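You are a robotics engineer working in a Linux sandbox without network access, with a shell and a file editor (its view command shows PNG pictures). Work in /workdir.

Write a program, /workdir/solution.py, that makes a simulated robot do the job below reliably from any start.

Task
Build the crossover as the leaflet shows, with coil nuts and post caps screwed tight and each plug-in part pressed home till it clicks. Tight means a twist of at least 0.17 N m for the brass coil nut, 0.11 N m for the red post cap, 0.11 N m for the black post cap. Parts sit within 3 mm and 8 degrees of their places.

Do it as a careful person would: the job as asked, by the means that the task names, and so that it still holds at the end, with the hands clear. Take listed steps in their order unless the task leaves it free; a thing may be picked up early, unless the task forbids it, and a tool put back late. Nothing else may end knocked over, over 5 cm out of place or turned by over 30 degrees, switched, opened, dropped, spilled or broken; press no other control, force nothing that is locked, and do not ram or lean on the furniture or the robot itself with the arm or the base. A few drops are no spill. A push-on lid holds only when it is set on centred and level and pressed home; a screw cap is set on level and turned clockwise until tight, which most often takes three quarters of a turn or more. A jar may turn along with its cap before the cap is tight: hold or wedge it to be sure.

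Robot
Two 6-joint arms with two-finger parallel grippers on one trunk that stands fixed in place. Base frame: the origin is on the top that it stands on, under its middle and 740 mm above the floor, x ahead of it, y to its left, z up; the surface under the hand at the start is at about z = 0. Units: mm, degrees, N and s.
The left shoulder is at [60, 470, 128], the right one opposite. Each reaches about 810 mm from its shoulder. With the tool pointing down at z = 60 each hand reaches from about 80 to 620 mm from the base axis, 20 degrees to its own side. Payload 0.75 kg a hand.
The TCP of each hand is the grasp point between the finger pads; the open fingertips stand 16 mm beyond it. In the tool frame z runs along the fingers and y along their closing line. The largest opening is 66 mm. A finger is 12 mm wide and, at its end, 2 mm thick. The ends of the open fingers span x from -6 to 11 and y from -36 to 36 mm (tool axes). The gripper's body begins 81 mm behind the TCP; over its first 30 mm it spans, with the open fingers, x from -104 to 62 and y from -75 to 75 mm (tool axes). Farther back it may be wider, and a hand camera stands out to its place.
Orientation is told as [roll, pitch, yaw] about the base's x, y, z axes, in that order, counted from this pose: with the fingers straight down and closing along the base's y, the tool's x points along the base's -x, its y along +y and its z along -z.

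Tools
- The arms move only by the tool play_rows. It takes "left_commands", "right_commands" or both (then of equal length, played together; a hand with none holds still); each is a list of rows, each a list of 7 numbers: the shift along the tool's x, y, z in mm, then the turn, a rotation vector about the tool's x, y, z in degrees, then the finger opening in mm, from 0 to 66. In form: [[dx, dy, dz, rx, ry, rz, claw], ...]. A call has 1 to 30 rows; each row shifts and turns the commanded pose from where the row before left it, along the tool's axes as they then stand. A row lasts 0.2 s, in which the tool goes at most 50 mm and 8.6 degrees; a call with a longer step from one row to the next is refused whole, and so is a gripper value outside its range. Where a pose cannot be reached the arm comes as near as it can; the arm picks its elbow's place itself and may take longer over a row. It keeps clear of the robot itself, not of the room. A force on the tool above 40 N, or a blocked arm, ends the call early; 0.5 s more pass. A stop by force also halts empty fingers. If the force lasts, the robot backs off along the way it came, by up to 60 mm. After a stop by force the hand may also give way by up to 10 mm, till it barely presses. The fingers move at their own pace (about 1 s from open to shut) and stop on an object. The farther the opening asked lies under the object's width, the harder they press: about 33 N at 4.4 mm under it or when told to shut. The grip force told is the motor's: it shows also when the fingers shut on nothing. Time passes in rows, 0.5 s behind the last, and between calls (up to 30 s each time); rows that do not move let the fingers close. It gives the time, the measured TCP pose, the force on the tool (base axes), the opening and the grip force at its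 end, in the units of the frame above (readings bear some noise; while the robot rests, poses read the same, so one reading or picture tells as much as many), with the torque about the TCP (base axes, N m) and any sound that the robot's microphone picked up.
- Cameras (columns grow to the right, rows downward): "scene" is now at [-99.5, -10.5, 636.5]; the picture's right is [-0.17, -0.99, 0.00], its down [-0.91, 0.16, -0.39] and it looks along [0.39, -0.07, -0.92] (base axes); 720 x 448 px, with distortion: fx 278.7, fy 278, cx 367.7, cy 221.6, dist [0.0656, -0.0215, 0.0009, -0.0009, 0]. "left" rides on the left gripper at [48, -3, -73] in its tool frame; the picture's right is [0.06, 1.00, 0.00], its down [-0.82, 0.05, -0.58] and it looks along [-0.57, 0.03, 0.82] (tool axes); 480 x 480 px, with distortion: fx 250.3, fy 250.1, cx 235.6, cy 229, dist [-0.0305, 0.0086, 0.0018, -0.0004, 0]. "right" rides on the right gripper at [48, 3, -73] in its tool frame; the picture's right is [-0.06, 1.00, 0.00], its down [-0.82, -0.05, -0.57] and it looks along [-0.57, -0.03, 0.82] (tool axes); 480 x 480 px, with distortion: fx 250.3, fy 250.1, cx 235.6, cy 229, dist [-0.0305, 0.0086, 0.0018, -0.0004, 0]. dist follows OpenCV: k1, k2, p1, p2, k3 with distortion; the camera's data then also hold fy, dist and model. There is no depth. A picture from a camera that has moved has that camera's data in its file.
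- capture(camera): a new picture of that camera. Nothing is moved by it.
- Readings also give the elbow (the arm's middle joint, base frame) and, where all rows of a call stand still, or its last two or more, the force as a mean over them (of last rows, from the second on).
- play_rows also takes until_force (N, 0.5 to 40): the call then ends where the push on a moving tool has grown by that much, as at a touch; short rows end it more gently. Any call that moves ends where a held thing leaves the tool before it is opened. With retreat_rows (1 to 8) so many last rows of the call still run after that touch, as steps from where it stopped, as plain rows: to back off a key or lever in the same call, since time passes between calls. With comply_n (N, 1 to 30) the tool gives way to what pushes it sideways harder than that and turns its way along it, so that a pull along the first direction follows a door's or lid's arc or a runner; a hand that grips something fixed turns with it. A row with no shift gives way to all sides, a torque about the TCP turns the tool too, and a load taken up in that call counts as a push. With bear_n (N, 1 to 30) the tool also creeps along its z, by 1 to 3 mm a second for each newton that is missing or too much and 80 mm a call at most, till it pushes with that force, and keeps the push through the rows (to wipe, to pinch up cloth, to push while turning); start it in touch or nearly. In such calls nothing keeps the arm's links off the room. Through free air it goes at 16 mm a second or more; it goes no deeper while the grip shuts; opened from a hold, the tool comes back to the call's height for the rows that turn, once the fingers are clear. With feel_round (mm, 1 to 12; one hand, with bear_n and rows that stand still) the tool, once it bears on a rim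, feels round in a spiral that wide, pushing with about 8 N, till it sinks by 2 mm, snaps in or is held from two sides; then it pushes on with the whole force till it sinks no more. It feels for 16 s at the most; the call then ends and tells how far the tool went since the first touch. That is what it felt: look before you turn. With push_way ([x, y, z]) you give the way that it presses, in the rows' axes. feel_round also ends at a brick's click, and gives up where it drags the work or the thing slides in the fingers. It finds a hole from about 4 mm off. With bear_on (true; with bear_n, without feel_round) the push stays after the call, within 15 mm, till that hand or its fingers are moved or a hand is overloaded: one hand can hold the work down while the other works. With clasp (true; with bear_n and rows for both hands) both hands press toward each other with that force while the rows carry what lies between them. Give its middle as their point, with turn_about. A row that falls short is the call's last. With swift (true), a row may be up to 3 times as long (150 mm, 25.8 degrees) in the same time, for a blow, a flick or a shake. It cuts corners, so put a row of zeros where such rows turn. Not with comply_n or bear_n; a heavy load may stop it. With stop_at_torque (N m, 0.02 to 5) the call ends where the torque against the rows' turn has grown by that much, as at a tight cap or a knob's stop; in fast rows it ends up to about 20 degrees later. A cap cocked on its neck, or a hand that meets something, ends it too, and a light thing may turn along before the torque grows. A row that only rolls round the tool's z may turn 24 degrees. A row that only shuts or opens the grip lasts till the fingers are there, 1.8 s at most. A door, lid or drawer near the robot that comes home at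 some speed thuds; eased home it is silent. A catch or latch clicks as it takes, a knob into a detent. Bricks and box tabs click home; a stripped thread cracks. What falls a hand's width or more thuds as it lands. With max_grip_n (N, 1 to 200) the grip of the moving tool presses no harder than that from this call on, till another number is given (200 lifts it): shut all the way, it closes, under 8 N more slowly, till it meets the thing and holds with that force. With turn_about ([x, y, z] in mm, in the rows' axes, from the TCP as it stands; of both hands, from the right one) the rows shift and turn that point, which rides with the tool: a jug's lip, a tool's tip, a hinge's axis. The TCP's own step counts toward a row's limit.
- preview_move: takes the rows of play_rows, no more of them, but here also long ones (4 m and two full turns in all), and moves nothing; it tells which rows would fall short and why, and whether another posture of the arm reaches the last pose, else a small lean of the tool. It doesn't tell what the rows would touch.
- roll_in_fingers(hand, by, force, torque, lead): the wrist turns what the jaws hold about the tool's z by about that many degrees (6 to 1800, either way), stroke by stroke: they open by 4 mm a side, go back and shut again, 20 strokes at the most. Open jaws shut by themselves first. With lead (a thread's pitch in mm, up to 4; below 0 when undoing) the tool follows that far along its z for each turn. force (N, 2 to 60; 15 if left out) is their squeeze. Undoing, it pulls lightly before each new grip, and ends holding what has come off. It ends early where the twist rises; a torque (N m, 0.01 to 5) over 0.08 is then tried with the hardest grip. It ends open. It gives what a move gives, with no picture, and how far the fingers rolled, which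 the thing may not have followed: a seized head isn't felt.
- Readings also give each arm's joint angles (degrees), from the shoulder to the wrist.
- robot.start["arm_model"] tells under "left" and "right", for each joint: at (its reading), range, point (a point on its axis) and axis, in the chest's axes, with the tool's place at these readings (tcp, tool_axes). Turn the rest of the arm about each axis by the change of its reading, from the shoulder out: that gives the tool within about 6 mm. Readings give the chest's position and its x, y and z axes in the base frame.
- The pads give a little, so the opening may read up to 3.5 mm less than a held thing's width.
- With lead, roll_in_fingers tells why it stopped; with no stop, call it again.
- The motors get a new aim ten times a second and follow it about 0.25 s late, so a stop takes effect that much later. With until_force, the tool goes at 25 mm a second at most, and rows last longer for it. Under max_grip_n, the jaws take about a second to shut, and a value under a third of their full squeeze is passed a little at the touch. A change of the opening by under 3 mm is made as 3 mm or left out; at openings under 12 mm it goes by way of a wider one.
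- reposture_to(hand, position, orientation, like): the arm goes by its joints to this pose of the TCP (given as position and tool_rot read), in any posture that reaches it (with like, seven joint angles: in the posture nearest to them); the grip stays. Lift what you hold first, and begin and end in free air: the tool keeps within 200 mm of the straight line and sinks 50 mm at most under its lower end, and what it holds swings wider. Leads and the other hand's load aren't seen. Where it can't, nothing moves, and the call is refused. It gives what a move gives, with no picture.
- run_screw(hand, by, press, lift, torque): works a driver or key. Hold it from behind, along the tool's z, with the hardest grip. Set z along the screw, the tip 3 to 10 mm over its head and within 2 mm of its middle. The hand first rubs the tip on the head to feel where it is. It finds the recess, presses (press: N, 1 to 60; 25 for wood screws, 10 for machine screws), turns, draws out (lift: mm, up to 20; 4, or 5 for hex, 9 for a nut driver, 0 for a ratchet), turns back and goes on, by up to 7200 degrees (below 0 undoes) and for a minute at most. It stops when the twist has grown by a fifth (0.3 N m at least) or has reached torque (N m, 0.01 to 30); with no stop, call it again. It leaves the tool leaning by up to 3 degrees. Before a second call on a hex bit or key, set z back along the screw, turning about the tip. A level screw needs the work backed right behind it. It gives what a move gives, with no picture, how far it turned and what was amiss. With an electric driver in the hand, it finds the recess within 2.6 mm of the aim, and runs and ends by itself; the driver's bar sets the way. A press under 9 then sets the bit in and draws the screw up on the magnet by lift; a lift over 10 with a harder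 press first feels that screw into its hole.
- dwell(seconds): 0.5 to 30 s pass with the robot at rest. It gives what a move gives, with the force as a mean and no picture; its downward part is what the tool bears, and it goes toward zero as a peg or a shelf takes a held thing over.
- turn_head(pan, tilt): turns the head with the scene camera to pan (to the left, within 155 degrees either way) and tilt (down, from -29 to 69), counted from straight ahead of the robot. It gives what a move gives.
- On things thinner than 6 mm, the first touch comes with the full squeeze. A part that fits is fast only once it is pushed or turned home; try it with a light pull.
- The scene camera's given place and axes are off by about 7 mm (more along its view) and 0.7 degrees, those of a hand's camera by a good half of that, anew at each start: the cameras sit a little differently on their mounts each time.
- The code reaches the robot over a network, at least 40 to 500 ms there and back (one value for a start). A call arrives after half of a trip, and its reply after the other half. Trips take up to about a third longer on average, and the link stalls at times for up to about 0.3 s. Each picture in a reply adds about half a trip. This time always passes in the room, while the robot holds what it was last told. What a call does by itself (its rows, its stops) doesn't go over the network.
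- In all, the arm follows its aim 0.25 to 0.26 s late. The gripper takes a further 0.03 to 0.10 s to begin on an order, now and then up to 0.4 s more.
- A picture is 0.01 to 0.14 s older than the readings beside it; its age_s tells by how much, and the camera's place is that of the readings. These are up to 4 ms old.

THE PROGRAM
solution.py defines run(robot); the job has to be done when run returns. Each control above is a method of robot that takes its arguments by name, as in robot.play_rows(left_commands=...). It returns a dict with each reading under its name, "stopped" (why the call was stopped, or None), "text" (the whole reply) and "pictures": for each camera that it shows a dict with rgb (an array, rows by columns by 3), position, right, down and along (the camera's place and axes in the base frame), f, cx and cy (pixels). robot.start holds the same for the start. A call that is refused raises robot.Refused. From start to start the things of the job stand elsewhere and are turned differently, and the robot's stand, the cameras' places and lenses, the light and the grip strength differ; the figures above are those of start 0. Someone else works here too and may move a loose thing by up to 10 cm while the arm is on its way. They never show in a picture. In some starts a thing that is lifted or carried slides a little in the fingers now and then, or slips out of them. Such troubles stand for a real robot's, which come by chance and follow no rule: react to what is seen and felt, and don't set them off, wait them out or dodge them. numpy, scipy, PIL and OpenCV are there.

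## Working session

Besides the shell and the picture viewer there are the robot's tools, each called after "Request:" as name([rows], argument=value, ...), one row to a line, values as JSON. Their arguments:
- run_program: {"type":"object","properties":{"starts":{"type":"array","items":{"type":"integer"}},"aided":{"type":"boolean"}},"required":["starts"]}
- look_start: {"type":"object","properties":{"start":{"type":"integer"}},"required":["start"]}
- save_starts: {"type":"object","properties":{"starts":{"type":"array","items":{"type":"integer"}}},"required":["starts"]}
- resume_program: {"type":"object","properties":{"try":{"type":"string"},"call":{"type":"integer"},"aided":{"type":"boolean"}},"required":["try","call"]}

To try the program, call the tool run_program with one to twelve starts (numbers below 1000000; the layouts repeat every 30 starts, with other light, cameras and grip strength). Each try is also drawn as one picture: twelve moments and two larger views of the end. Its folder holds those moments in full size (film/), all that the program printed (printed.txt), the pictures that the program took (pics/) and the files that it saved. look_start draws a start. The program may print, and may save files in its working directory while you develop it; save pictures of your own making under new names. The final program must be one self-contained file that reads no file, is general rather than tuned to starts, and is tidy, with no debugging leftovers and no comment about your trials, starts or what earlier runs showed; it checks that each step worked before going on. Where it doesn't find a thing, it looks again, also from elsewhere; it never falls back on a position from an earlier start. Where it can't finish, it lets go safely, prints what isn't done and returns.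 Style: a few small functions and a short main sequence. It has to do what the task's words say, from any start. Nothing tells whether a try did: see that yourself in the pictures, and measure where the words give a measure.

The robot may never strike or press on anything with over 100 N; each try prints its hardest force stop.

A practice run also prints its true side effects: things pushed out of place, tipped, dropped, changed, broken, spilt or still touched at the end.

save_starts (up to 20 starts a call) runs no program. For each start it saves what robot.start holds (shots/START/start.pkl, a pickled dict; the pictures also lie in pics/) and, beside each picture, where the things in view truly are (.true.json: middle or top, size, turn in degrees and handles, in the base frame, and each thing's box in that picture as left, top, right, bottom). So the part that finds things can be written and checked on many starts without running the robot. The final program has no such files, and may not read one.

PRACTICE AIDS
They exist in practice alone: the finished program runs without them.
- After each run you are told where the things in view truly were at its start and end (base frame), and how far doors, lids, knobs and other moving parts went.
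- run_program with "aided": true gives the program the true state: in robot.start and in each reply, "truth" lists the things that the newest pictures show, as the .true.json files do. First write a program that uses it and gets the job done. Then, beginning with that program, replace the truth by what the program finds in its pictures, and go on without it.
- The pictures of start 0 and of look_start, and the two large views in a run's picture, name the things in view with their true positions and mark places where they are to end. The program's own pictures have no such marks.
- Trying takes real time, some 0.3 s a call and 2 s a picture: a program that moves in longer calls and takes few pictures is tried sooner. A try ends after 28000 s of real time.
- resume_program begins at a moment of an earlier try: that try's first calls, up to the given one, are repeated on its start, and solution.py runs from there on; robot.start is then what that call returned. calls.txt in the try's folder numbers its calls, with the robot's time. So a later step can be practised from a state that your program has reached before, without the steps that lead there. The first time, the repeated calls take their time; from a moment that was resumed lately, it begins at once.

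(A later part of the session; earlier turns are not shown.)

Request:
run_program(starts=[130,131,133,134,136,145], aided=true)

```text
start 130: the program ran to its end; ended at 1691 s after 802 calls; force stops 0; side effects: none; picture: runs/036_start130/film.png
truly, at the start (base frame, mm): large coil middle [367.0, 339.0, 18.0], turned -90.0 degrees; small coil middle [367.0, 251.0, 15.0], turned -90.0 degrees; brass coil nut middle [295.0, 337.0, 12.0], turned -90.0 degrees; brass coil nut middle [295.0, 257.0, 12.0], turned -90.0 degrees; blue plug-in capacitor middle [339.0, -288.0, 37.0], turned -93.0 degrees; red capacitor middle [215.0, -281.0, 32.0], turned -93.0 degrees; yellow capacitor middle [277.0, -285.0, 27.0], turned -93.0 degrees; white resistor middle [343.0, -208.0, 25.0], turned -93.0 degrees; green resistor middle [219.0, -201.0, 24.0], turned -93.0 degrees; orange fuse middle [281.0, -205.0, 27.0], turned -93.0 degrees; red post cap middle [235.0, 257.0, 15.0], turned -90.0 degrees; black post cap middle [235.0, 337.0, 15.0], turned -90.0 degrees; crossover leaflet middle [551.0, 108.0, 133.0], turned -91.0 degrees; blue parts tray middle [307.0, 297.0, 7.0], turned -90.0 degrees; crossover board middle [290.0, 25.0, 29.0], turned -90.0 degrees; grey parts tray middle [279.0, -245.0, 10.0], turned -93.0 degrees
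truly, at the end (base frame, mm): large coil middle [326.0, 113.0, 35.0], turned -90.0 degrees; small coil middle [367.0, 251.0, 15.0], turned -90.0 degrees; brass coil nut middle [326.0, 113.0, 55.0], turned -85.0 degrees; brass coil nut middle [295.0, 257.0, 12.0], turned -90.0 degrees; blue plug-in capacitor middle [339.0, -288.0, 37.0], turned -93.0 degrees; red capacitor middle [215.0, -281.0, 32.0], turned -93.0 degrees; yellow capacitor middle [277.0, -285.0, 27.0], turned -93.0 degrees; white resistor middle [343.0, -208.0, 25.0], turned -93.0 degrees; green resistor middle [219.0, -201.0, 24.0], turned -93.0 degrees; orange fuse middle [281.0, -205.0, 27.0], turned -93.0 degrees; red post cap middle [235.0, 257.0, 15.0], turned -90.0 degrees; black post cap middle [238.0, 73.0, 40.0], turned -88.0 degrees; crossover board middle [290.0, 25.0, 29.0], turned -90.0 degrees; grey parts tray middle [279.0, -245.0, 10.0], turned -93.0 degrees; blue parts tray middle [307.0, 297.0, 7.0], turned -90.0 degrees; crossover leaflet middle [551.0, 108.0, 133.0], turned -91.0 degrees

start 131: the program ran to its end; ended at 530 s after 295 calls; force stops 0; side effects: none; picture: runs/036_start131/film.png
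truly, at the start (base frame, mm): large coil middle [355.0, 312.0, 18.0], turned -95.0 degrees; small coil middle [347.0, 224.0, 15.0], turned -95.0 degrees; brass coil nut middle [283.0, 316.0, 12.0], turned -95.0 degrees; brass coil nut middle [276.0, 237.0, 12.0], turned -95.0 degrees; blue plug-in capacitor middle [356.0, -285.0, 37.0], turned -94.0 degrees; red capacitor middle [232.0, -276.0, 32.0], turned -94.0 degrees; yellow capacitor middle [294.0, -281.0, 27.0], turned -94.0 degrees; white resistor middle [362.0, -205.0, 25.0], turned -94.0 degrees; green resistor middle [238.0, -196.0, 24.0], turned -94.0 degrees; orange fuse middle [300.0, -201.0, 27.0], turned -94.0 degrees; red post cap middle [216.0, 242.0, 15.0], turned -95.0 degrees; black post cap middle [223.0, 322.0, 15.0], turned -95.0 degrees; crossover board middle [290.0, 25.0, 29.0], turned -90.0 degrees; crossover leaflet middle [556.0, 70.0, 133.0], turned -87.0 degrees; blue parts tray middle [291.0, 275.0, 7.0], turned -95.0 degrees; grey parts tray middle [297.0, -241.0, 10.0], turned -94.0 degrees
truly, at the end (base frame, mm): large coil middle [355.0, 312.0, 18.0], turned -95.0 degrees; small coil middle [347.0, 224.0, 15.0], turned -95.0 degrees; blue plug-in capacitor middle [356.0, -285.0, 37.0], turned -94.0 degrees; yellow capacitor middle [290.0, 47.0, 30.0], turned -90.0 degrees; white resistor middle [362.0, -205.0, 25.0], turned -94.0 degrees; green resistor middle [238.0, -196.0, 24.0], turned -94.0 degrees; orange fuse middle [300.0, -201.0, 27.0], turned -95.0 degrees; crossover board middle [290.0, 25.0, 29.0], turned -90.0 degrees; grey parts tray middle [297.0, -241.0, 10.0], turned -94.0 degrees; blue parts tray middle [291.0, 275.0, 7.0], turned -95.0 degrees; crossover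 leaflet middle [556.0, 70.0, 133.0], turned -87.0 degrees

start 133: the program ran to its end; ended at 1163 s after 627 calls; force stops 0; side effects: none; picture: runs/036_start133/film.png
truly, at the start (base frame, mm): large coil middle [348.0, 328.0, 18.0], turned -92.0 degrees; small coil middle [345.0, 240.0, 15.0], turned -92.0 degrees; brass coil nut middle [276.0, 328.0, 12.0], turned -92.0 degrees; brass coil nut middle [273.0, 248.0, 12.0], turned -92.0 degrees; blue plug-in capacitor middle [332.0, -306.0, 37.0], turned -96.0 degrees; red capacitor middle [209.0, -293.0, 32.0], turned -96.0 degrees; yellow capacitor middle [270.0, -300.0, 27.0], turned -96.0 degrees; white resistor middle [341.0, -227.0, 25.0], turned -96.0 degrees; green resistor middle [217.0, -213.0, 24.0], turned -96.0 degrees; orange fuse middle [279.0, -220.0, 27.0], turned -96.0 degrees; red post cap middle [213.0, 250.0, 15.0], turned -92.0 degrees; black post cap middle [216.0, 330.0, 15.0], turned -92.0 degrees; crossover board middle [290.0, 25.0, 29.0], turned -90.0 degrees; blue parts tray middle [286.0, 287.0, 7.0], turned -92.0 degrees; crossover leaflet middle [547.0, 55.0, 133.0], turned -92.0 degrees; grey parts tray middle [275.0, -260.0, 10.0], turned -96.0 degrees
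truly, at the end (base frame, mm): large coil middle [348.0, 328.0, 18.0], turned -92.0 degrees; small coil middle [323.0, -67.0, 32.0], turned -5.0 degrees; brass coil nut middle [324.0, -66.0, 48.0], turned -111.0 degrees; brass coil nut middle [274.0, 121.0, 29.0], turned -94.0 degrees; blue plug-in capacitor middle [332.0, -306.0, 37.0], turned -96.0 degrees; red capacitor middle [209.0, -293.0, 32.0], turned -96.0 degrees; yellow capacitor middle [271.0, -299.0, 27.0], turned -96.0 degrees; white resistor middle [288.0, -6.0, 28.0], turned 89.0 degrees; green resistor middle [218.0, -213.0, 24.0], turned -96.0 degrees; orange fuse middle [279.0, -220.0, 27.0], turned -96.0 degrees; red post cap middle [213.0, 250.0, 15.0], turned -92.0 degrees; black post cap middle [216.0, 330.0, 15.0], turned -92.0 degrees; crossover board middle [289.0, 24.0, 29.0], turned -91.0 degrees; grey parts tray middle [275.0, -260.0, 10.0], turned -96.0 degrees; crossover leaflet middle [547.0, 55.0, 133.0], turned -92.0 degrees; blue parts tray middle [287.0, 287.0, 7.0], turned -92.0 degrees

start 134: the program ran to its end; ended at 711 s after 401 calls; force stops 0; side effects: none; picture: runs/036_start134/film.png
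truly, at the start (base frame, mm): large coil middle [398.0, 290.0, 18.0], turned -84.0 degrees; small coil middle [407.0, 202.0, 15.0], turned -84.0 degrees; brass coil nut middle [327.0, 280.0, 12.0], turned -84.0 degrees; brass coil nut middle [335.0, 201.0, 12.0], turned -84.0 degrees; blue plug-in capacitor middle [403.0, -346.0, 37.0], turned -94.0 degrees; red capacitor middle [279.0, -339.0, 32.0], turned -94.0 degrees; yellow capacitor middle [341.0, -343.0, 27.0], turned -94.0 degrees; white resistor middle [408.0, -267.0, 25.0], turned -94.0 degrees; green resistor middle [285.0, -259.0, 24.0], turned -94.0 degrees; orange fuse middle [346.0, -263.0, 27.0], turned -94.0 degrees; red post cap middle [276.0, 194.0, 15.0], turned -84.0 degrees; black post cap middle [267.0, 274.0, 15.0], turned -84.0 degrees; crossover board middle [340.0, -25.0, 29.0], turned -90.0 degrees; blue parts tray middle [343.0, 242.0, 7.0], turned -84.0 degrees; grey parts tray middle [344.0, -303.0, 10.0], turned -94.0 degrees; crossover leaflet middle [602.0, -56.0, 133.0], turned -89.0 degrees
truly, at the end (base frame, mm): large coil middle [398.0, 290.0, 18.0], turned -84.0 degrees; small coil middle [408.0, 202.0, 15.0], turned -84.0 degrees; brass coil nut middle [327.0, 280.0, 12.0], turned -84.0 degrees; blue plug-in capacitor middle [403.0, -346.0, 37.0], turned -94.0 degrees; red capacitor middle [279.0, -339.0, 32.0], turned -94.0 degrees; yellow capacitor middle [341.0, -343.0, 27.0], turned -94.0 degrees; white resistor middle [340.0, -55.0, 28.0], turned 90.0 degrees; green resistor middle [285.0, -259.0, 24.0], turned -94.0 degrees; orange fuse middle [346.0, -263.0, 27.0], turned -94.0 degrees; red post cap middle [288.0, 80.0, 40.0], turned -58.0 degrees; black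 post cap middle [288.0, 23.0, 40.0], turned -78.0 degrees; crossover board middle [340.0, -25.0, 29.0], turned -90.0 degrees; grey parts tray middle [344.0, -303.0, 10.0], turned -94.0 degrees; crossover leaflet middle [602.0, -56.0, 133.0], turned -89.0 degrees; blue parts tray middle [343.0, 242.0, 7.0], turned -84.0 degrees

start 136: the program ran to its end; ended at 818 s after 408 calls; force stops 0; side effects: none; picture: runs/036_start136/film.png
truly, at the start (base frame, mm): large coil middle [400.0, 327.0, 18.0], turned -90.0 degrees; small coil middle [400.0, 239.0, 15.0], turned -90.0 degrees; brass coil nut middle [328.0, 325.0, 12.0], turned -90.0 degrees; brass coil nut middle [328.0, 245.0, 12.0], turned -90.0 degrees; blue plug-in capacitor middle [387.0, -287.0, 37.0], turned -93.0 degrees; red capacitor middle [263.0, -281.0, 32.0], turned -93.0 degrees; yellow capacitor middle [325.0, -284.0, 27.0], turned -93.0 degrees; white resistor middle [390.0, -207.0, 25.0], turned -93.0 degrees; green resistor middle [266.0, -201.0, 24.0], turned -93.0 degrees; orange fuse middle [328.0, -204.0, 27.0], turned -93.0 degrees; red post cap middle [268.0, 245.0, 15.0], turned -90.0 degrees; black post cap middle [268.0, 325.0, 15.0], turned -90.0 degrees; crossover board middle [340.0, 25.0, 29.0], turned -90.0 degrees; blue parts tray middle [340.0, 285.0, 7.0], turned -90.0 degrees; grey parts tray middle [327.0, -244.0, 10.0], turned -93.0 degrees; crossover leaflet middle [601.0, 71.0, 133.0], turned -86.0 degrees
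truly, at the end (base frame, mm): large coil middle [400.0, 327.0, 18.0], turned -90.0 degrees; small coil middle [376.0, -65.0, 32.0], turned -87.0 degrees; brass coil nut middle [328.0, 325.0, 12.0], turned -90.0 degrees; brass coil nut middle [328.0, 245.0, 12.0], turned -90.0 degrees; blue plug-in capacitor middle [387.0, -287.0, 37.0], turned -93.0 degrees; red capacitor middle [263.0, -281.0, 32.0], turned -93.0 degrees; yellow capacitor middle [325.0, -284.0, 27.0], turned -93.0 degrees; white resistor middle [390.0, -207.0, 25.0], turned -93.0 degrees; green resistor middle [288.0, -5.0, 28.0], turned 90.0 degrees; orange fuse middle [329.0, -204.0, 27.0], turned -93.0 degrees; red post cap middle [268.0, 245.0, 15.0], turned -90.0 degrees; black post cap middle [268.0, 325.0, 15.0], turned -90.0 degrees; crossover board middle [340.0, 25.0, 29.0], turned -90.0 degrees; grey parts tray middle [327.0, -244.0, 10.0], turned -93.0 degrees; blue parts tray middle [340.0, 285.0, 7.0], turned -90.0 degrees; crossover leaflet middle [601.0, 71.0, 133.0], turned -86.0 degrees

start 145: the program ran to its end; ended at 1397 s after 718 calls; force stops 1, the hardest at 43 N; side effects: none; picture: runs/036_start145/film.png
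truly, at the start (base frame, mm): large coil middle [319.0, 341.0, 18.0], turned -86.0 degrees; small coil middle [325.0, 253.0, 15.0], turned -86.0 degrees; brass coil nut middle [248.0, 334.0, 12.0], turned -86.0 degrees; brass coil nut middle [253.0, 254.0, 12.0], turned -86.0 degrees; blue plug-in capacitor middle [281.0, -275.0, 37.0], turned -90.0 degrees; red capacitor middle [157.0, -274.0, 32.0], turned -90.0 degrees; yellow capacitor middle [219.0, -275.0, 27.0], turned -90.0 degrees; white resistor middle [281.0, -195.0, 25.0], turned -90.0 degrees; green resistor middle [157.0, -194.0, 24.0], turned -90.0 degrees; orange fuse middle [219.0, -195.0, 27.0], turned -90.0 degrees; red post cap middle [193.0, 250.0, 15.0], turned -86.0 degrees; black post cap middle [188.0, 330.0, 15.0], turned -86.0 degrees; blue parts tray middle [262.0, 295.0, 7.0], turned -86.0 degrees; crossover board middle [240.0, 25.0, 29.0], turned -90.0 degrees; crossover leaflet middle [511.0, 28.0, 133.0], turned -90.0 degrees; grey parts tray middle [219.0, -235.0, 10.0], turned -90.0 degrees
truly, at the end (base frame, mm): large coil middle [319.0, 341.0, 18.0], turned -86.0 degrees; small coil middle [325.0, 253.0, 15.0], turned -86.0 degrees; brass coil nut middle [248.0, 334.0, 12.0], turned -86.0 degrees; brass coil nut middle [253.0, 254.0, 12.0], turned -86.0 degrees; blue plug-in capacitor middle [281.0, -275.0, 37.0], turned -90.0 degrees; red capacitor middle [157.0, -274.0, 32.0], turned -90.0 degrees; yellow capacitor middle [219.0, -274.0, 27.0], turned -90.0 degrees; white resistor middle [282.0, -195.0, 25.0], turned -90.0 degrees; green resistor middle [158.0, -194.0, 24.0], turned -90.0 degrees; orange fuse middle [185.0, -61.0, 30.0], turned -91.0 degrees; red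 post cap middle [189.0, 134.0, 40.0], turned -72.0 degrees; black post cap middle [188.0, 330.0, 15.0], turned -86.0 degrees; crossover board middle [239.0, 28.0, 29.0], turned -91.0 degrees; blue parts tray middle [262.0, 295.0, 7.0], turned -86.0 degrees; grey parts tray middle [219.0, -234.0, 10.0], turned -90.0 degrees; red grille cloth middle [336.0, 507.0, 21.0], its own corners [[353.0, 596.0, 1.0], [417.0, 500.0, 1.0], [237.0, 453.0, 1.0], [267.0, 501.0, 37.0]], 23% lying open
```

```bash
cd /workdir/dev; cat src/10_geometry.py src/20_vision.py src/30_board.py
```

```text
from collections import namedtuple

import cv2
import numpy as np
from numpy.linalg import inv, norm
from scipy.optimize import least_squares
from scipy.spatial.transform import Rotation


# ---------------------------------------------------------------- poses (4 x 4, mm and degrees)

def pose(place=(0, 0, 0), turn=(0, 0, 0)):
    frame = np.eye(4)
    frame[:3, :3] = Rotation.from_rotvec(turn, degrees=True).as_matrix()
    frame[:3, 3] = place
    return frame


def from_axes(place, axes):
    frame = pose(place)
    frame[:3, :3] = Rotation.from_matrix(np.transpose(axes)).as_matrix()
    return frame


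def twist(six):
    return pose(six[:3], six[3:])


def untwist(frame):
    return np.r_[frame[:3, 3], Rotation.from_matrix(frame[:3, :3]).as_rotvec(degrees=True)]


def apply(frame, points):
    return np.asarray(points, float) @ frame[:3, :3].T + frame[:3, 3]


def raised(frame, height):
    return pose((0, 0, height)) @ frame


def yaw_of(frame):
    return np.degrees(np.arctan2(-frame[0, 1], frame[1, 1]))


def upright(frame, height):
    return pose((*frame[:2, 3], height), (0, 0, yaw_of(frame)))


def unit(vectors):
    return vectors / (norm(vectors, axis=-1, keepdims=True) + 1e-12)


FINGERS_DOWN = pose(turn=(0, 180, 0))


def downward(place, yaw=0.0, pitch=0.0):
    return pose(place, (0, 0, yaw)) @ pose(turn=(0, pitch, 0)) @ FINGERS_DOWN


class Trouble(Exception):
    """A step did not work."""


# ---------------------------------------------------------------- fitting outlines to a picture

class View:
    """A picture with its lens and the pose that its camera is read at."""

    def __init__(self, picture):
        self.rgb = picture["rgb"].astype(np.float32)
        self.focal = np.array([picture["f"], picture["fy"]])
        self.middle = np.array([picture["cx"], picture["cy"]])
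        self.dist = picture["dist"]
        self.read = from_axes(picture["position"], [picture[k] for k in ("right", "down", "along")])
        self.pose = self.read
        self.open = np.pad(np.ones(np.subtract(self.rgb.shape[:2], 8), np.float32), 4)

    def hide(self, fingers):
        for side, tip, inner, root in fingers:
            wedge = [tip + 500 * unit(side - tip), tip, inner, inner + 500 * unit(root - inner)]
            cv2.fillPoly(self.open, [np.int32(wedge)], 0)

    def project(self, points):
        x, y = np.moveaxis(points[..., :2] / np.maximum(points[..., 2:], 1), -1, 0)
        k1, k2, p1, p2, _ = self.dist
        r = np.minimum(x * x + y * y, 4)
        gain = 1 + k1 * r + k2 * r * r
        bent = [x * gain + 2 * p1 * x * y + p2 * (r + 2 * x * x), y * gain + 2 * p2 * x * y + p1 * (r + 2 * y * y)]
        return np.stack(bent, -1) * self.focal + self.middle

    def pixels(self, frame, points):
        return self.project(apply(inv(self.pose) @ frame, points))

    def sample(self, pixels, image=None):
        pixels = pixels.astype(np.float32)
        return cv2.remap(self.rgb if image is None else image, pixels[..., 0], pixels[..., 1],
                         cv2.INTER_LINEAR, borderMode=cv2.BORDER_REPLICATE)

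    def contains(self, pixels):
        return self.sample(pixels[None], self.open)[0] > .5


# An edge point is a row: place (3), direction (3), outward normal (3), colour contrast (3), thin-line flag.
BRIGHT, DARK, GREENER, REDDER = np.array([[.5, .5, .5], [-.5, -.5, -.5], [-1, 1, 0], [1, -1, 0]])


def edges(points, along, outward, contrast, thin=False):
    columns = np.broadcast_arrays(points, along, outward, contrast)
    return np.c_[np.hstack(columns), np.full(len(points), thin)]


def segment(a, b, outward, contrast, thin=False, step=2.0, trim=1.5):
    a, b = np.array(a, float), np.array(b, float)
    length = norm(b - a)
    run = np.linspace(trim, length - trim, max(2, int(length / step)))
    return edges(a + run[:, None] * unit(b - a), unit(b - a), outward, contrast, thin)


def circle(middle, radius, contrast, thin=False, step=2.0):
    angle = np.linspace(0, 2 * np.pi, max(10, int(2 * np.pi * radius / step)), endpoint=False)
    outward = np.c_[np.cos(angle), np.sin(angle), 0 * angle]
    return edges(middle + radius * outward, np.cross((0, 0, 1), outward), outward, contrast, thin)


def rectangle(middle, half, contrast, thin=False, step=2.0):
    sides = [((1, 0, 0), (0, 1, 0)), ((0, 1, 0), (1, 0, 0)), ((-1, 0, 0), (0, 1, 0)), ((0, -1, 0), (1, 0, 0))]
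    half = np.array([*half, 0])
    return np.vstack([segment(middle + half * np.subtract(out, run), middle + half * np.add(out, run),
                              out, contrast, thin, step) for out, run in sides])


def edge_candidates(view, frame, outline, span):
    """Searches across each edge point. Gives pixels, normals, and the offsets and strengths of what lies there."""
    at = view.pixels(frame, outline[:, :3])
    along = unit(view.pixels(frame, outline[:, :3] + .1 * outline[:, 3:6]) - at)
    normal = along[:, ::-1] * (1, -1)
    normal *= np.sign(((view.pixels(frame, outline[:, :3] + .1 * outline[:, 6:9]) - at) * normal).sum(1))[:, None]
    steps = np.arange(-span - 3, span + 3.1, .5)
    grid = at[:, None] + steps[:, None] * normal[:, None]
    profile = sum(view.sample(grid + k * along[:, None]) for k in (-1, 0, 1)) / 3
    level = cv2.blur(profile, (13, 1))[:, 6:-6] + 15
    step = ((profile[:, 4:-8] - profile[:, 8:-4]) / level * outline[:, None, 9:12]).sum(2)
    sides = profile[:, 1:-11].mean(2), profile[:, 11:-1].mean(2)
    crest = profile[:, 6:-6].mean(2)
    ridge = (crest - sum(sides) / 2) / level.mean(2) * (crest > np.maximum(*sides) + 2)
    score = np.maximum(np.where(outline[:, 12:] > 0, ridge, step), 0)
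    before, here, after = score[:, :-2], score[:, 1:-1], score[:, 2:]
    offset = steps[7:-7] + np.clip(.25 * (before - after) / np.minimum(before - 2 * here + after, -1e-6), -.25, .25)
    return at, normal, offset, np.where((here > before) & (here >= after), here ** 2 / (here ** 2 + .01), 0)


# share and whole tell how much was matched of the outline's visible points, and of all its points.
Fit = namedtuple("Fit", "frame share whole")


def fit_outline(views, outline_of, start, leeway, widths=(5, 3, 2, 1.2, .8, .6), axes=np.eye(4)):
    """Moves a rigid model from start till its edges lie on those of the pictures.

    leeway is how far it is expected to shift and turn along axes, which ride with it."""
    def frame_at(six):
        return start @ axes @ twist(six) @ inv(axes)

    six, stiffness = np.zeros(6), 1 / np.square(leeway)
    for width in widths:
        frame, moved, matches, count = frame_at(six), [frame_at(six + .01 * e) for e in np.eye(6)], [], 0
        for view in views:
            outline = outline_of(view, frame)
            count += len(outline)
            outline = outline[view.contains(view.pixels(frame, outline[:, :3]))]
            if len(outline) < 8:
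                return Fit(start, 0.0, 0.0)
            at, normal, offset, strength = edge_candidates(view, frame, outline, np.ceil(2.5 * width))
            slopes = [((view.pixels(other, outline[:, :3]) - at) * normal).sum(1) / .01 for other in moved]
            matches.append((offset, strength, np.transpose(slopes)))
        offset, strength, slopes = map(np.vstack, zip(*matches))
        change = np.zeros(6)
        for _ in range(5):
            weight = strength * np.exp(-.5 * ((offset - (slopes @ change)[:, None]) / width) ** 2)
            total = weight.sum(1)
            found, trust = (weight * offset).sum(1) / (total + 1e-9), total / (total + .15)
            pull = slopes.T * trust / width ** 2
            change = np.linalg.solve(pull @ slopes + np.diag(stiffness), pull @ found - stiffness * six)
        six = six + change
    return Fit(frame_at(six), trust.mean(), trust.sum() / count)


# ---------------------------------------------------------------- the board (x to the right, y away, z = 0 on its top)

BOARD_TOP, BLOCK_TOP, TRAY_FLOOR = 22.6, 19.0, 5.0
SPOTS = {"L1": (-88, 36), "L2": (90, 36), "IN+": (-105, -52), "IN-": (-48, -52), "C1": (-22, 52),
         "C2": (30, 52), "C3": (-22, 0), "R1": (30, 0), "R2": (30, -52), "F1": (90, -52)}
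SOCKETS = ("C1", "C2", "C3", "R1", "R2", "F1")
TRACKS = [((-105, -35), (-105, 0)), ((-105, 0), (-88, 36)), ((-88, 36), (-42, 49)), ((-3, 52), (11, 52)),
          ((50, 48.7), (90, 36)), ((90, 36), (118, 0)), ((118, 0), (118, -52)), ((60, -52), (60, -20)),
          ((60, -20), (49, -9.3)), ((11, 0), (-3, 0)), ((-48, 0), (-48, -35)), ((-31, -52), (11, -52))]


def spot(name, height=0.0):
    return np.array([*SPOTS[name], height])


def board_print():
    marks = [rectangle(np.zeros(3), (130, 85), GREENER, step=4),
             circle(spot("L1"), 28.74, BRIGHT, thin=True), circle(spot("L2"), 21.68, BRIGHT, thin=True),
             circle(spot("IN+"), 15, REDDER), circle(spot("IN-"), 15, REDDER)]
    for name in SOCKETS:
        marks.append(rectangle(spot(name), (18.73, 10.18), BRIGHT, thin=True))
        for side in (-9.5, 9.5):
            marks += [circle(spot(name) + (side, 0, 0), 4.25, BRIGHT), circle(spot(name) + (side, 0, 0), 2, DARK)]
    for a, b in TRACKS:
        a, b = np.array([*a, 0.]), np.array([*b, 0.])
        across = np.cross(unit(b - a), (0, 0, 1))
        marks += [segment(a + 2.92 * out, b + 2.92 * out, out, BRIGHT, step=3, trim=3) for out in (across, -across)]
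    return np.vstack(marks)


PRINT = board_print()


def match_board(view, guess, span, turns, heights=(-10, 0, 10)):
    """Coarse pose of the board: where its white print correlates best with the picture laid flat."""
    pattern = np.zeros((191, 281), np.float32)
    for x, y in np.round(PRINT[PRINT[:, 12] > 0, :2] + (140, 95)).astype(int):
        cv2.circle(pattern, (x, y), 1, 1, -1)
    pattern = cv2.GaussianBlur(pattern, (0, 0), 1.2) - cv2.GaussianBlur(pattern, (0, 0), 5)
    grey = cv2.GaussianBlur(np.log(view.rgb.mean(2) + 15), (0, 0), .8)
    lines = np.minimum(cv2.morphologyEx(grey, cv2.MORPH_TOPHAT, np.ones((9, 9))), .4)
    lines = np.pad(cv2.GaussianBlur(lines, (0, 0), 1)[1:-1, 1:-1], 1)
    x, y = np.meshgrid(np.arange(-140 - span, 141 + span), np.arange(-95 - span, 96 + span))
    matches = []
    for frame in (guess @ pose((0, 0, height), (0, 0, turn)) for turn in turns for height in heights):
        flat = view.sample(view.pixels(frame, np.stack([x, y, 0 * x], -1)), lines)
        _, score, _, where = cv2.minMaxLoc(cv2.matchTemplate(flat, pattern, cv2.TM_CCORR))
        matches.append((score, frame @ pose((where[0] - span, where[1] - span, 0))))
    return max(matches, key=lambda match: match[0])[1]
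```

```bash
cd /workdir/dev; cat src/35_parts.py src/40_arm.py src/50_setup.py
```

```text
# ---------------------------------------------------------------- the parts (origin in the middle of the underside)

def brick(length, width, low, high):
    return np.array([(x * length / 2, y * width / 2, z) for x in (-1, 1) for y in (-1, 1) for z in (low, high)])


def drum(radius, low, high):
    return np.vstack([circle((0, 0, z), radius, DARK, step=radius / 4)[:, :3] for z in (low, high)])


def roller(radius, length, height):
    return drum(radius, -length / 2, length / 2)[:, ::-1] + (0, 0, height)


def rings(height, contrast, outer, inner=None):
    top = [circle((0, 0, height), outer, contrast, step=1)]
    return np.vstack(top + [circle((0, 0, height), inner, -np.array(contrast), step=1)] if inner else top)


# colour: log(red / green), log(blue / green) and log brightness; contrast: the mix of channels that it is rich in.
Look = namedtuple("Look", "colour contrast rings body", defaults=[np.zeros((0, 13)), None])
COPPER, BRASS, RED, BLACK, BLUE = (1, 0, -.7), (.6, .8, -.7), (1, -1, 0), (0, -.6, -.7), (-1, 0, 1)
LOOKS = {
    "large coil": Look((.62, -.65, 4.2), COPPER, rings(26, COPPER, 25.8, 11)),
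    "small coil": Look((.62, -.65, 4.2), COPPER, rings(20, COPPER, 18.7, 11)),
    "brass coil nut": Look((.2, -.72, 4.7), BRASS, rings(13, BRASS, 11.9, 3.2)),
    "red post cap": Look((.92, -.1, 4.6), RED, rings(20, RED, 10.5)),
    "black post cap": Look((0, -.03, 4.0), BLACK, rings(20, BLACK, 10.5)),
    "blue plug-in capacitor": Look((-.3, .5, 4.1), BLUE, rings(47.4, np.negative(BLUE), 8.2), drum(10.2, 10.6, 47)),
    "red capacitor": Look((.93, -.12, 4.4), RED, body=brick(29.8, 14.4, 10.2, 38.4)),
    "yellow capacitor": Look((.21, -1.0, 4.6), (0, 1, -1), body=roller(8.05, 27.1, 19.8)),
    "white resistor": Look((.03, -.08, 5.3), (0, 0, 1), body=brick(32.9, 11.2, 10.7, 23.2)),
    "green resistor": Look((-.58, -.45, 4.5), (-1, 1, 0), body=roller(6, 27.2, 17)),
    "orange fuse": Look((.58, -.7, 4.6), (1, -.3, -.7), body=np.vstack([brick(25.2, 9.1, 23, 27.8), brick(22, 6, 11, 23)]))}
PLUG_BASE, PINS, BASE_LOOK = brick(33.5, 15.5, 0, 11.3), brick(19, 0, -12, 0), Look((0, -.03, 4.0), DARK)
PIN_LINES = np.vstack([segment((x, 0, 0), (x, 0, -12), (1, 1, 0), BRIGHT, thin=True, step=1) for x in (-9.5, 9.5)])

# grasp is the height of the TCP on the part. The others are heights over the board: the part meets its stud
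# or sockets at touch, slides on freely to rest and is home at seat. A part that rolls is not squared by the jaws.
Part = namedtuple("Part", "name kind spot width height grasp touch rest seat torque closed rolls",
                  defaults=[0.0, False, False])
PARTS = [Part("large coil", "coil", "L1", 54, 26, 22, 34.5, 0, 0),
         Part("small coil", "coil", "L2", 40, 20, 20, 28.5, 0, 0),
         Part("brass coil nut", "thread", "L1", 24, 13, 18.5, 34.5, 31.5, 25, .17),
         Part("brass coil nut", "thread", "L2", 24, 13, 18.5, 28.5, 25.5, 19, .17),
         Part("red post cap", "thread", "IN+", 21.5, 20, 21, 19.5, 12, 7.5, .11, closed=True),
         Part("black post cap", "thread", "IN-", 21.5, 20, 21, 19.5, 12, 7.5, .11, closed=True),
         Part("blue plug-in capacitor", "plug", "C1", 21, 47, 22, 12, 5.5, 0, rolls=True),
         Part("red capacitor", "plug", "C2", 16, 38, 21, 12, 5.5, 0),
         Part("yellow capacitor", "plug", "C3", 17, 28, 21, 12, 5.5, 0),
         Part("white resistor", "plug", "R1", 16, 23, 20, 12, 5.5, 0),
         Part("green resistor", "plug", "R2", 16, 23, 20, 12, 5.5, 0),
         Part("orange fuse", "plug", "F1", 16, 27, 20, 12, 5.5, 0)]


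def silhouette(view, frame, solid, contrast):
    corners = solid[cv2.convexHull(np.float32(view.pixels(frame, solid)), returnPoints=False)[:, 0]]
    sides = [segment(a, b, unit((a + b) / 2 - solid.mean(0)), contrast, step=1.5, trim=min(1, norm(b - a) / 4))
             for a, b in zip(corners, np.roll(corners, 1, 0))]
    return np.vstack(sides), np.float32(view.pixels(frame, corners))


def uncovered(view, frame, outline, cover):
    return outline[[cv2.pointPolygonTest(cover, tuple(at), True) < -1.5 for at in view.pixels(frame, outline[:, :3])]]


def part_outline(view, frame, part):
    look, eye = LOOKS[part.name], (inv(frame) @ view.pose)[2, 3]
    if look.body is None:
        return look.rings
    solids = silhouette(view, frame, look.body, look.contrast), silhouette(view, frame, PLUG_BASE, DARK)
    (front, cover), (back, _) = solids if eye > PLUG_BASE[-1, 2] else solids[::-1]
    return np.vstack([look.rings if eye > part.height else look.rings[:0], front, uncovered(view, frame, back, cover)])


def fit_part(views, part, starts, leeway, widths=(6, 4, 2.5, 1.5, 1, .8), outline=part_outline):
    """The best of the fits that begin at these frames."""
    fits = [fit_outline(views, lambda view, frame: outline(view, frame, part), start, leeway, widths,
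                        pose((0, 0, part.height / 2))) for start in starts]
    return max(fits, key=lambda fit: fit.whole, default=Fit(None, 0.0, 0.0))


def likeness(rgb, colour):
    seen = np.log(rgb + 12) @ np.array([(1, -1, 0), (0, -1, 1), (1 / 3, 1 / 3, 1 / 3)]).T
    return np.exp(-.5 * norm((seen - colour) / (.25, .25, .8), axis=-1) ** 2)


def vote(view, look, width, points):
    """How clearly the picture shows a patch of this colour and width at each point, and where it can tell."""
    pixels = view.pixels(np.eye(4), points)
    seen = view.sample(pixels, view.open) * (norm(points - view.pose[:3, 3], axis=-1) < 350)
    rgb = view.sample(pixels, cv2.GaussianBlur(view.rgb, (0, 0), 1))
    rich = np.log(rgb + 12) @ look.contrast
    like, rich, around = (cv2.GaussianBlur(image, (0, 0), width / narrow) for image, narrow in
                          [(likeness(rgb, look.colour) * seen, 7), (rich, 7), (rich, 2.5)])
    return np.array([np.sqrt(np.maximum(like * (rich - around), 0)) * seen, seen])


def blobs(views, part, near, reach, heights):
    """Places at these heights, within reach of near, where the pictures agree on the part's colour; the best first."""
    def scores(look, width):
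        votes = [sum(vote(view, look, width, np.stack([x, y, 0 * x + z], -1)) for view in views) for z in heights]
        return np.array([score / (seen + 1) for score, seen in votes])

    steps = np.arange(-reach - 40, reach + 41, 2.0)
    x, y = np.meshgrid(near[0] + steps, near[1] + steps)
    body = scores(LOOKS[part.name], part.width)
    score, places = body.max(0), np.stack([x, y, np.take(heights, body.argmax(0))], -1)
    peaks = (score == cv2.dilate(score, np.ones((9, 9)))) & (score > .07) & (np.hypot(x - near[0], y - near[1]) < reach)
    if part.kind == "plug" and len(views) > 1:
        score = score * cv2.dilate(scores(BASE_LOOK, 16).max(0), np.ones((21, 21)))
    return places[peaks][np.argsort(-score[peaks])]


def floor_at(view, board, part, place):
    """The height that the part would stand at there; None where a part may be mounted already."""
    u, v, _ = apply(inv(board), place)
    if any(np.hypot(u - x, v - y) < 20 for name, (x, y) in SPOTS.items() if name not in SOCKETS):
        return None
    if abs(u) < 130 and abs(v) < 85:
        return BOARD_TOP
    if part.kind == "plug":
        return BLOCK_TOP
    around = view.sample(view.pixels(pose(place), drum(part.width / 2 + 8, 0, 0))[None])[0] + 12
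    return TRAY_FLOOR if np.median(around[:, 2] / around[:, 0]) > 1.35 else 0


def spot_part(view, board, part):
    """The best fit of a loose part of this kind that stands upright in the picture."""
    floors, yaws = ([BLOCK_TOP], (50, 70, 90, 110, 130)) if part.kind == "plug" else ([0, TRAY_FLOOR, BOARD_TOP], [0])
    starts = [pose((x, y, floor), (0, 0, yaw)) for floor in floors
              for x, y, _ in blobs([view], part, view.tool[:2, 3], 200, [floor + .75 * part.height])[:8]
              if floor_at(view, board, part, (x, y, floor)) == floor for yaw in yaws]
    return fit_part([view], part, starts, (6, 6, .5, .2, .2, 12))


def body_of(part):
    if part.kind == "plug":
        return LOOKS[part.name].body
    return drum(norm(LOOKS[part.name].rings[0, :2]), 2 * (part.kind == "coil"), part.height)


def hull_of(part):
    if part.kind == "plug":
        return np.vstack([body_of(part), PLUG_BASE, PINS])
    return drum(part.width / 2, 0, part.height)


def fallen_outline(view, frame, part):
    """What is seen of the part from any side. A coil has a dark underside."""
    look, eye = LOOKS[part.name], (inv(frame) @ view.pose)[2, 3]
    if part.kind == "plug":
        pins = PIN_LINES if eye < 0 else uncovered(view, frame, PIN_LINES, silhouette(view, frame, PLUG_BASE, DARK)[1])
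        return np.vstack([part_outline(view, frame, part), pins])
    sides = silhouette(view, frame, body_of(part), look.contrast)[0]
    if eye > part.height:
        return np.vstack([sides[sides[:, 2] < part.height - .5], look.rings])
    if eye < 0 and part.kind == "coil":
        return np.vstack([sides[sides[:, 2] > 2.5], rings(0, DARK, part.width / 2), rings(0, DARK, 3.2)])
    if eye < 0:
        return np.vstack([sides[sides[:, 2] > .5], look.rings - part.height * np.eye(13)[2]])
    return sides


def merit(views, part, fit):
    """How well the edges fit, and the colours just inside them. Nothing reaches down through the table."""
    if apply(fit.frame, hull_of(part))[:, 2].min() < -4:
        return 0.0
    outlines = [fallen_outline(view, fit.frame, part) for view in views]
    rgb = np.vstack([view.sample(view.pixels(fit.frame, outline[:, :3] - 3 * outline[:, 6:9])[None])[0]
                     for view, outline in zip(views, outlines)])
    zones = [((np.vstack(outlines)[:, 9:12] == look.contrast).all(1), look) for look in (LOOKS[part.name], BASE_LOOK)]
    return fit.whole * min(1, *(4 * likeness(rgb[zone], look.colour).mean() for zone, look in zones if zone.any()))


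def fit_fallen(views, part, place):
    """The merit and frame of the best fit of the part in any posture, with its coloured body near this place."""
    spins, lifts = (range(0, 180, 45), [0]) if part.kind == "plug" else ([0], (-4, 10, 24))
    frames = [pose(place + (0, 0, lift), (0, 0, yaw)) @ pose(turn=(tilt, 0, 0))
              @ pose(-body_of(part).mean(0), (0, 0, spin))
              for yaw in range(0, 360, 30) for tilt in range(0, 181, 45) for spin in spins for lift in lifts]
    for widths, keep in [((7, 4, 2.5), 30), ((4, 3, 2, 1.5), 10), ((3, 2, 1.5, 1.2, 1), 1)]:
        fits = [fit_part(views, part, [frame], (6, 6, 6, 15, 15, 15), widths, fallen_outline) for frame in frames]
        fits.sort(key=lambda fit: -merit(views, part, fit))
        postures = {}
        for fit in fits:
            on_end = part.kind == "plug" and abs(fit.frame[2, 0]) > .5
            postures.setdefault((*np.round(3 * fit.frame[:3, 2]), on_end), fit.frame)
        frames = [*postures.values()][:keep]
    frame = right_way_up(views, part, frames[0]) if part.kind == "thread" else frames[0]
    return merit(views, part, fits[0]), upright(frame, frame[2, 3]) if frame[2, 2] > .985 else frame


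def right_way_up(views, part, frame):
    """A nut is alike at both ends. A cap has its hole underneath."""
    ends = [frame, frame @ pose((0, 0, part.height), (180, 0, 0))]
    if not part.closed:
        return max(ends, key=lambda end: end[2, 2])
    view, end = min(((view, end) for view in views for end in (0, 1)),
                    key=lambda pair: unit((inv(ends[pair[1]]) @ pair[0].pose)[:3, 3])[2])
    hole, face = (view.sample(view.pixels(ends[end], drum(radius, 0, 0))[None])[0].mean(1) for radius in (1.5, 7))
    return ends[end] if hole.min() < .7 * np.median(face) else ends[1 - end]


# ---------------------------------------------------------------- one arm with its camera

JOINTS = [0, 1, 3, 4, 5, 6]
STIFFNESS = 3.5
FINGER = np.array([(14.11, 13.9, -12), (8.67, .38, 16.55), (-1.08, -.15, 15.16), (-17.85, 4.61, -30)])


def finger_corners(gap):
    return [(FINGER + (0, gap / 2, 0)) * (1, side, 1) for side in (1, -1)]


def finger_outline(gap):
    lines = []
    for side, corners in zip((1, -1), finger_corners(gap)):
        for a, b, outward in zip(corners, corners[1:], [(1, 0, 0), (0, -side, 0), (0, -side, 0)]):
            lines.append(segment(a, b, outward, DARK, trim=2.5))
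    return np.vstack(lines)


class Arm:
    """Moves and looks in true coordinates, once it has been calibrated on the board.

    held is the gripped part's pose in the hand; origin is where the hand can put it back, as long as it is loose."""

    def __init__(self, robot, side):
        self.robot, self.side, self.reading = robot, side, robot.start
        self.sign = 1 if side == "left" else -1
        self.model = robot.start["arm_model"][side]
        self.chest = from_axes(robot.start["chest position"], robot.start["chest axes"])
        self.shoulder = apply(self.chest, self.model["point"][1])
        self.aim = self.read_pose()
        self.opening = 66.0
        self.read_mount = inv(self.aim) @ View(robot.start["pictures"][side]).read
        self.held = self.origin = None
        self.clicked = False
        self.forget()

    def forget(self):
        self.mount, self.base = self.read_mount, np.eye(4)
        self.offsets, self.bias = np.zeros(6), np.zeros(6)

    def get(self, name):
        return self.reading[f"{self.side}_{name}"]

    def joints(self):
        return np.array(self.get("joint angles"))[JOINTS]

    def read_pose(self):
        turn = Rotation.from_euler("xyz", self.get("tool_rot"), degrees=True).as_rotvec(degrees=True)
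        return pose(self.get("position"), turn) @ FINGERS_DOWN

    def forward(self, joints):
        frame = self.chest
        for joint, angle in zip(JOINTS, joints):
            point = np.array(self.model["point"][joint])
            turn = pose(turn=unit(np.array(self.model["axis"][joint])) * (angle - self.model["at"][joint]))
            frame = frame @ pose(point - apply(turn, point)) @ turn
        return frame @ from_axes(self.model["tcp"], self.model["tool_axes"])

    def inverse(self, target):
        joints = self.joints()
        for _ in range(40):
            here = inv(self.forward(joints))
            error = untwist(here @ target)
            if norm(error) < .02:
                return joints
            slopes = np.stack([untwist(here @ self.forward(joints + .01 * e)) / .01 for e in np.eye(6)], 1)
            change = np.linalg.lstsq(slopes, error, rcond=None)[0]
            joints = joints + change / max(1, abs(change).max() / 15)
            joints[2] = max(joints[2], 2)
        raise Trouble(f"the {self.side} hand cannot reach {np.round(target[:3, 3])}")

    def correction(self, joints):
        """What turns a read pose into the true one."""
        return self.base @ self.forward(joints + self.offsets) @ inv(self.forward(joints))

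    def pose(self):
        return self.correction(self.joints()) @ self.read_pose()

    def look(self):
        view = View(self.robot.capture(camera=self.side)["pictures"][self.side])
        view.joints, view.gap = self.joints(), self.get("finger_gap")
        view.read_tool, view.tool = self.read_pose(), self.pose()
        view.pose = view.tool @ self.mount
        view.hide([view.pixels(view.tool, corners) for corners in finger_corners(view.gap)])
        return view

    def rows_to(self, aim, step=35.0):
        """Rows along the straight line from the present aim to a new one."""
        shift, turn = aim[:3, 3] - self.aim[:3, 3], untwist(inv(self.aim) @ aim)[3:]
        count = int(max(1, np.ceil(norm(shift) / step), np.ceil(norm(turn) / 8)))
        rows = []
        for _ in range(count):
            six = np.r_[shift @ self.aim[:3, :3], turn] / count
            rows.append([*map(float, six), float(self.opening)])
            self.aim = self.aim @ twist(six)
        return rows

    def still(self, count):
        return [[0.0] * 6 + [float(self.opening)]] * count

    def play(self, rows, **options):
        """Tells whether the torque asked for was met. Any other stop is a trouble."""
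        for first in range(0, len(rows), 30):
            self.reading = self.robot.play_rows(**{f"{self.side}_commands": rows[first:first + 30]}, **options)
            self.clicked |= any(sound in str(self.reading.get("heard")) for sound in ("snap", "click"))
            stop = self.reading["stopped"] or next((key for key in self.reading if "out of reach" in key), None)
            if stop:
                self.catch_up()
                if "torque grew" in stop:
                    return True
                raise Trouble(stop)
        return False

    def catch_up(self):
        """Takes the hand to be commanded to where it is."""
        self.aim, self.bias = self.read_pose(), np.zeros(6)

    def solve(self, target):
        return self.inverse(inv(self.base) @ target) - self.offsets

    def friction(self, target):
        """By how many degrees each joint trails its command there."""
        return np.array([.09, .5 + norm((target[:3, 3] - self.shoulder)[:2]) / 900, .36, .03, .03, .08])

    def go(self, *targets, step=35.0):
        """The command runs ahead by each joint's friction, and is taken back at the end so that nothing creeps on."""
        joints, way, rows = self.inverse(self.read_pose()), np.zeros(6), []
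        for target in targets:
            goal = self.solve(target)
            way = np.clip(way + (goal - joints) / .1, -1, 1)
            ahead = self.bias + way * self.friction(target)
            if abs(goal - joints).max() > .5:
                rows += self.rows_to(self.forward(joints + ahead))
            rows += self.rows_to(self.forward(goal + ahead), step)
            joints = goal
        self.play(rows + self.still(2) + self.rows_to(self.forward(joints + self.bias)))

    def swing(self, target):
        """Goes there by the joints, so that the wrist rolls the way that it has room for."""
        joints, goal = self.inverse(self.read_pose()), self.solve(target)
        goal[5] = (goal[5] + 180) % 360 - 180
        steps = np.linspace(joints, goal, int(abs(goal - joints).max() / 6) + 2)[1:]
        self.play([row for step in steps for row in self.rows_to(self.forward(step + self.bias))] + self.still(2))
        self.catch_up()

    def press(self, goal, force, step=2.0):
        """Aims past goal by as much as each joint yields to the force, so that the push is straight down."""
        joints = self.solve(goal)
        levers = np.array([self.forward(joints + .01 * e)[2, 3] for e in np.eye(6)]) - self.forward(joints)[2, 3]
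        ahead = self.friction(goal) * np.clip((joints - self.solve(raised(goal, 5))) / .1, -1, 1)
        yielding = -force * np.degrees(levers / .01) / 1000 / STIFFNESS
        self.play(self.rows_to(self.forward(joints + self.bias + ahead + yielding), step) + self.still(2))

    def relax(self):
        self.play(self.rows_to(self.forward(self.inverse(self.read_pose()) + self.bias), 8))

    def roll(self, angle, rate, advance=0.0, **options):
        """Turns the wrist alone, clockwise as seen from behind the hand."""
        count = int(max(1, np.ceil(abs(angle) / rate)))
        self.aim = self.aim @ pose((0, 0, advance), (0, 0, angle))
        return self.play([[0, 0, advance / count, 0, 0, angle / count, float(self.opening)]] * count + self.still(2),
                         **options)

    def wound(self):
        """How far the wrist stands clockwise of its middle."""
        return -self.sign * self.joints()[5]

    def grip(self, opening):
        self.opening = opening
        self.play(self.still(1))

    def settle(self, goal, within, tries=10):
        """In free air: goes on correcting till the readings say that the hand is at the goal."""
        too_high, bias = 0, self.bias
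        for _ in range(tries):
            error = self.pose()[:3, 3] - goal[:3, 3]
            if (abs(error) < within).all():
                return
            too_high += error[2]
            if too_high > 25:
                self.bias = bias
                raise Trouble(f"something is under the {self.side} hand")
            self.bias = self.bias + .6 * (self.solve(goal) - self.inverse(self.read_pose()))
            self.go(goal)


def find_mount(arm, view):
    """Where the camera truly sits on the gripper, from the outline of the open fingers."""
    outline, view.open[4:-4, 4:-4] = finger_outline(view.gap), 1
    fits = [fit_outline([view], lambda *_: outline, view.pose @ inv(arm.read_mount) @ pose(shift), (4, 4, 4, .1, .1, .1),
                        (8, 5, 3, 2, 1.2, .8, .6), arm.read_mount)
            for shift in [(0, 0, 0), (5, 0, 0), (-5, 0, 0), (0, 5, 0), (0, -5, 0)]]
    best = max(fits, key=lambda fit: fit.whole)
    return untwist(inv(arm.read_mount) @ inv(best.frame) @ view.pose), best.share


def calibrate(arm, board, sightings):
    """Fits the joints' offsets, the arm's stand and the camera's tilt to pictures of the board."""
    mounts = [find_mount(arm, view) for view, _ in sightings]
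    clear = [six for six, share in mounts if share > .8 * max(share for _, share in mounts)]
    by_fingers = arm.read_mount @ twist(np.median(clear, 0))
    tips = pose((4, 0, 16))
    spread = np.array([.1, .4, .4, 6, 3, 6] + [20, 20, 8, .2, .2, 6] + [.4] * 3)

    def misfit(scaled):
        values = scaled * spread
        arm.offsets, arm.base = values[:6], pose(arm.shoulder) @ twist(values[6:12]) @ pose(-arm.shoulder)
        arm.mount = tips @ pose(turn=values[12:]) @ inv(tips) @ by_fingers
        errors = [untwist(inv(arm.correction(view.joints) @ view.read_tool) @ board @ camera @ inv(arm.mount))
                  for view, camera in sightings]
        return np.r_[np.ravel(np.divide(errors, [.5, .5, .5, .2, .2, .2])), scaled]

    solution = least_squares(misfit, np.zeros(15), method="lm", max_nfev=120)
    return np.sqrt(np.mean(np.square(misfit(solution.x))))


# ---------------------------------------------------------------- moving about

CLEAR = 78.0
LEANS = sorted(range(-30, 19, 3), key=abs)


def strain(arm, target):
    """By about how many mm the pose overstretches the arm, overbends its wrist, swings it against the trunk,
    or takes the right elbow out to the wall beside it."""
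    target = inv(arm.base) @ target
    wrist = apply(target, (0, 0, -200)) - arm.shoulder
    rise = np.arctan2(wrist[2], norm(wrist[:2])) + np.arccos(min(1, norm(wrist) / 606))
    elbow = 303 * np.r_[np.cos(rise) * unit(wrist[:2]), np.sin(rise)]
    bend = np.degrees(np.arccos(unit(wrist - elbow) @ target[:3, 2])) - arm.offsets[4]
    wall = -28 - elbow[1] if arm.side == "right" else 0
    return max(0, norm(wrist) - 590, 3 * (bend - 123), .245 * abs(wrist[1]) - wrist[0], wall)


def eased(arm, target):
    """The pose, leant toward or away from the shoulder as far as it takes to be free of strain."""
    place = target[:3, 3]
    across = unit(np.cross((0, 0, 1), place - arm.shoulder))
    return min((pose(place, lean * across) @ pose(-place) @ target for lean in LEANS), key=lambda at: strain(arm, at))


def above(arm, frame, level):
    return eased(arm, raised(frame, max(0, level - frame[2, 3])))


def travel(arm, target, level=CLEAR + 20):
    """Up, across at a level where the TCP clears everything, and down."""
    if strain(arm, target) > 10:
        raise Trouble(f"the {arm.side} hand cannot reach {np.round(target[:3, 3])}")
    arm.go(above(arm, arm.pose(), level), above(arm, target, level), target, step=30)
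    arm.catch_up()


def parking(arm):
    return downward((270, arm.sign * 300, 170))


def park(arm):
    if norm((arm.pose() - parking(arm))[:3, 3]) > 40:
        travel(arm, parking(arm), 130)


# ---------------------------------------------------------------- finding the board and calibrating on it

def sight_board(view, guess, span, turn):
    start = match_board(view, guess, span, range(-turn, turn + 1, 3))
    fit = fit_outline([view], lambda *_: PRINT, start, (10, 10, 10, 4, 4, 4))
    return fit.frame if fit.share > .5 and fit.whole > .22 else None


def find_board(arm):
    for x, y in [(260, 50), (200, 50), (320, 50), (260, 150), (260, -20)]:
        travel(arm, eased(arm, downward((x, arm.sign * y, 200), 0, 20)))
        board = sight_board(arm.look(), pose((290, 0, BOARD_TOP), (0, 0, -90)), 130, 30)
        if board is not None:
            return board
    raise Trouble("the board was not found")


def survey_board(arm, board):
    """Looks at the board from several sides and calibrates the arm on it. Tells whether the pictures agree."""
    sightings, guess = [], board
    for x, y, z, yaw, pitch in [(20, 50, 140, 0, 20), (60, 70, 110, 0, 0), (20, 60, 110, -45, 10),
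                                (-10, 30, 110, -90, 15), (-30, 0, 110, -90, -5), (-10, 100, 120, -45, 30)]:
        place = np.array([board[0, 3] + x, board[1, 3] + arm.sign * y, z])
        targets = [downward(place + back * unit(arm.shoulder - place), arm.sign * yaw, pitch)
                   for back in range(0, 200, 10)]
        arm.go(min(targets, key=lambda target: strain(arm, target)))
        view = arm.look()
        seen = sight_board(view, guess, 30, 15)
        if seen is not None:
            sightings.append((view, inv(seen) @ view.pose))
            guess = seen
    park(arm)
    return len(sightings) >= 4 and calibrate(arm, board, sightings) < 2.5


class Bench:
    """Both arms, calibrated, and where the board was last seen."""

    def __init__(self, left, right):
        self.left, self.right = left, right
        park(right)
        for _ in range(3):
            left.forget()
            right.forget()
            self.board = pose((*find_board(left)[:2, 3], BOARD_TOP), (0, 0, -90))
            if survey_board(left, self.board) and survey_board(right, self.board):
                return
        raise Trouble("the arms could not be calibrated on the board")

    def other(self, arm):
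        return self.right if arm is self.left else self.left

    def see_board(self, view):
        """Follows the board, which stands loose."""
        fit = fit_outline([view], lambda *_: PRINT, self.board, (3, 3, .5, .2, .2, 1))
        if fit.share < .42 or fit.whole < .04:
            raise Trouble("the board is not where it was")
        self.board = fit.frame

    def refind_board(self, arm):
        park(self.other(arm))
        travel(arm, eased(arm, downward((*self.board[:2, 3] + (-10, arm.sign * 50), 170), 0, 15)))
        seen = sight_board(arm.look(), self.board, 120, 30)
        if seen is not None:
            self.board = upright(seen, BOARD_TOP)

    def place(self, part, height, where=None):
        """The part's frame, at this height over its spot or over another place on the board."""
        place = (*(where or SPOTS[part.spot]), height)
        return self.board @ pose(place, (0, 0, 180 if part.kind == "plug" else 90))
```

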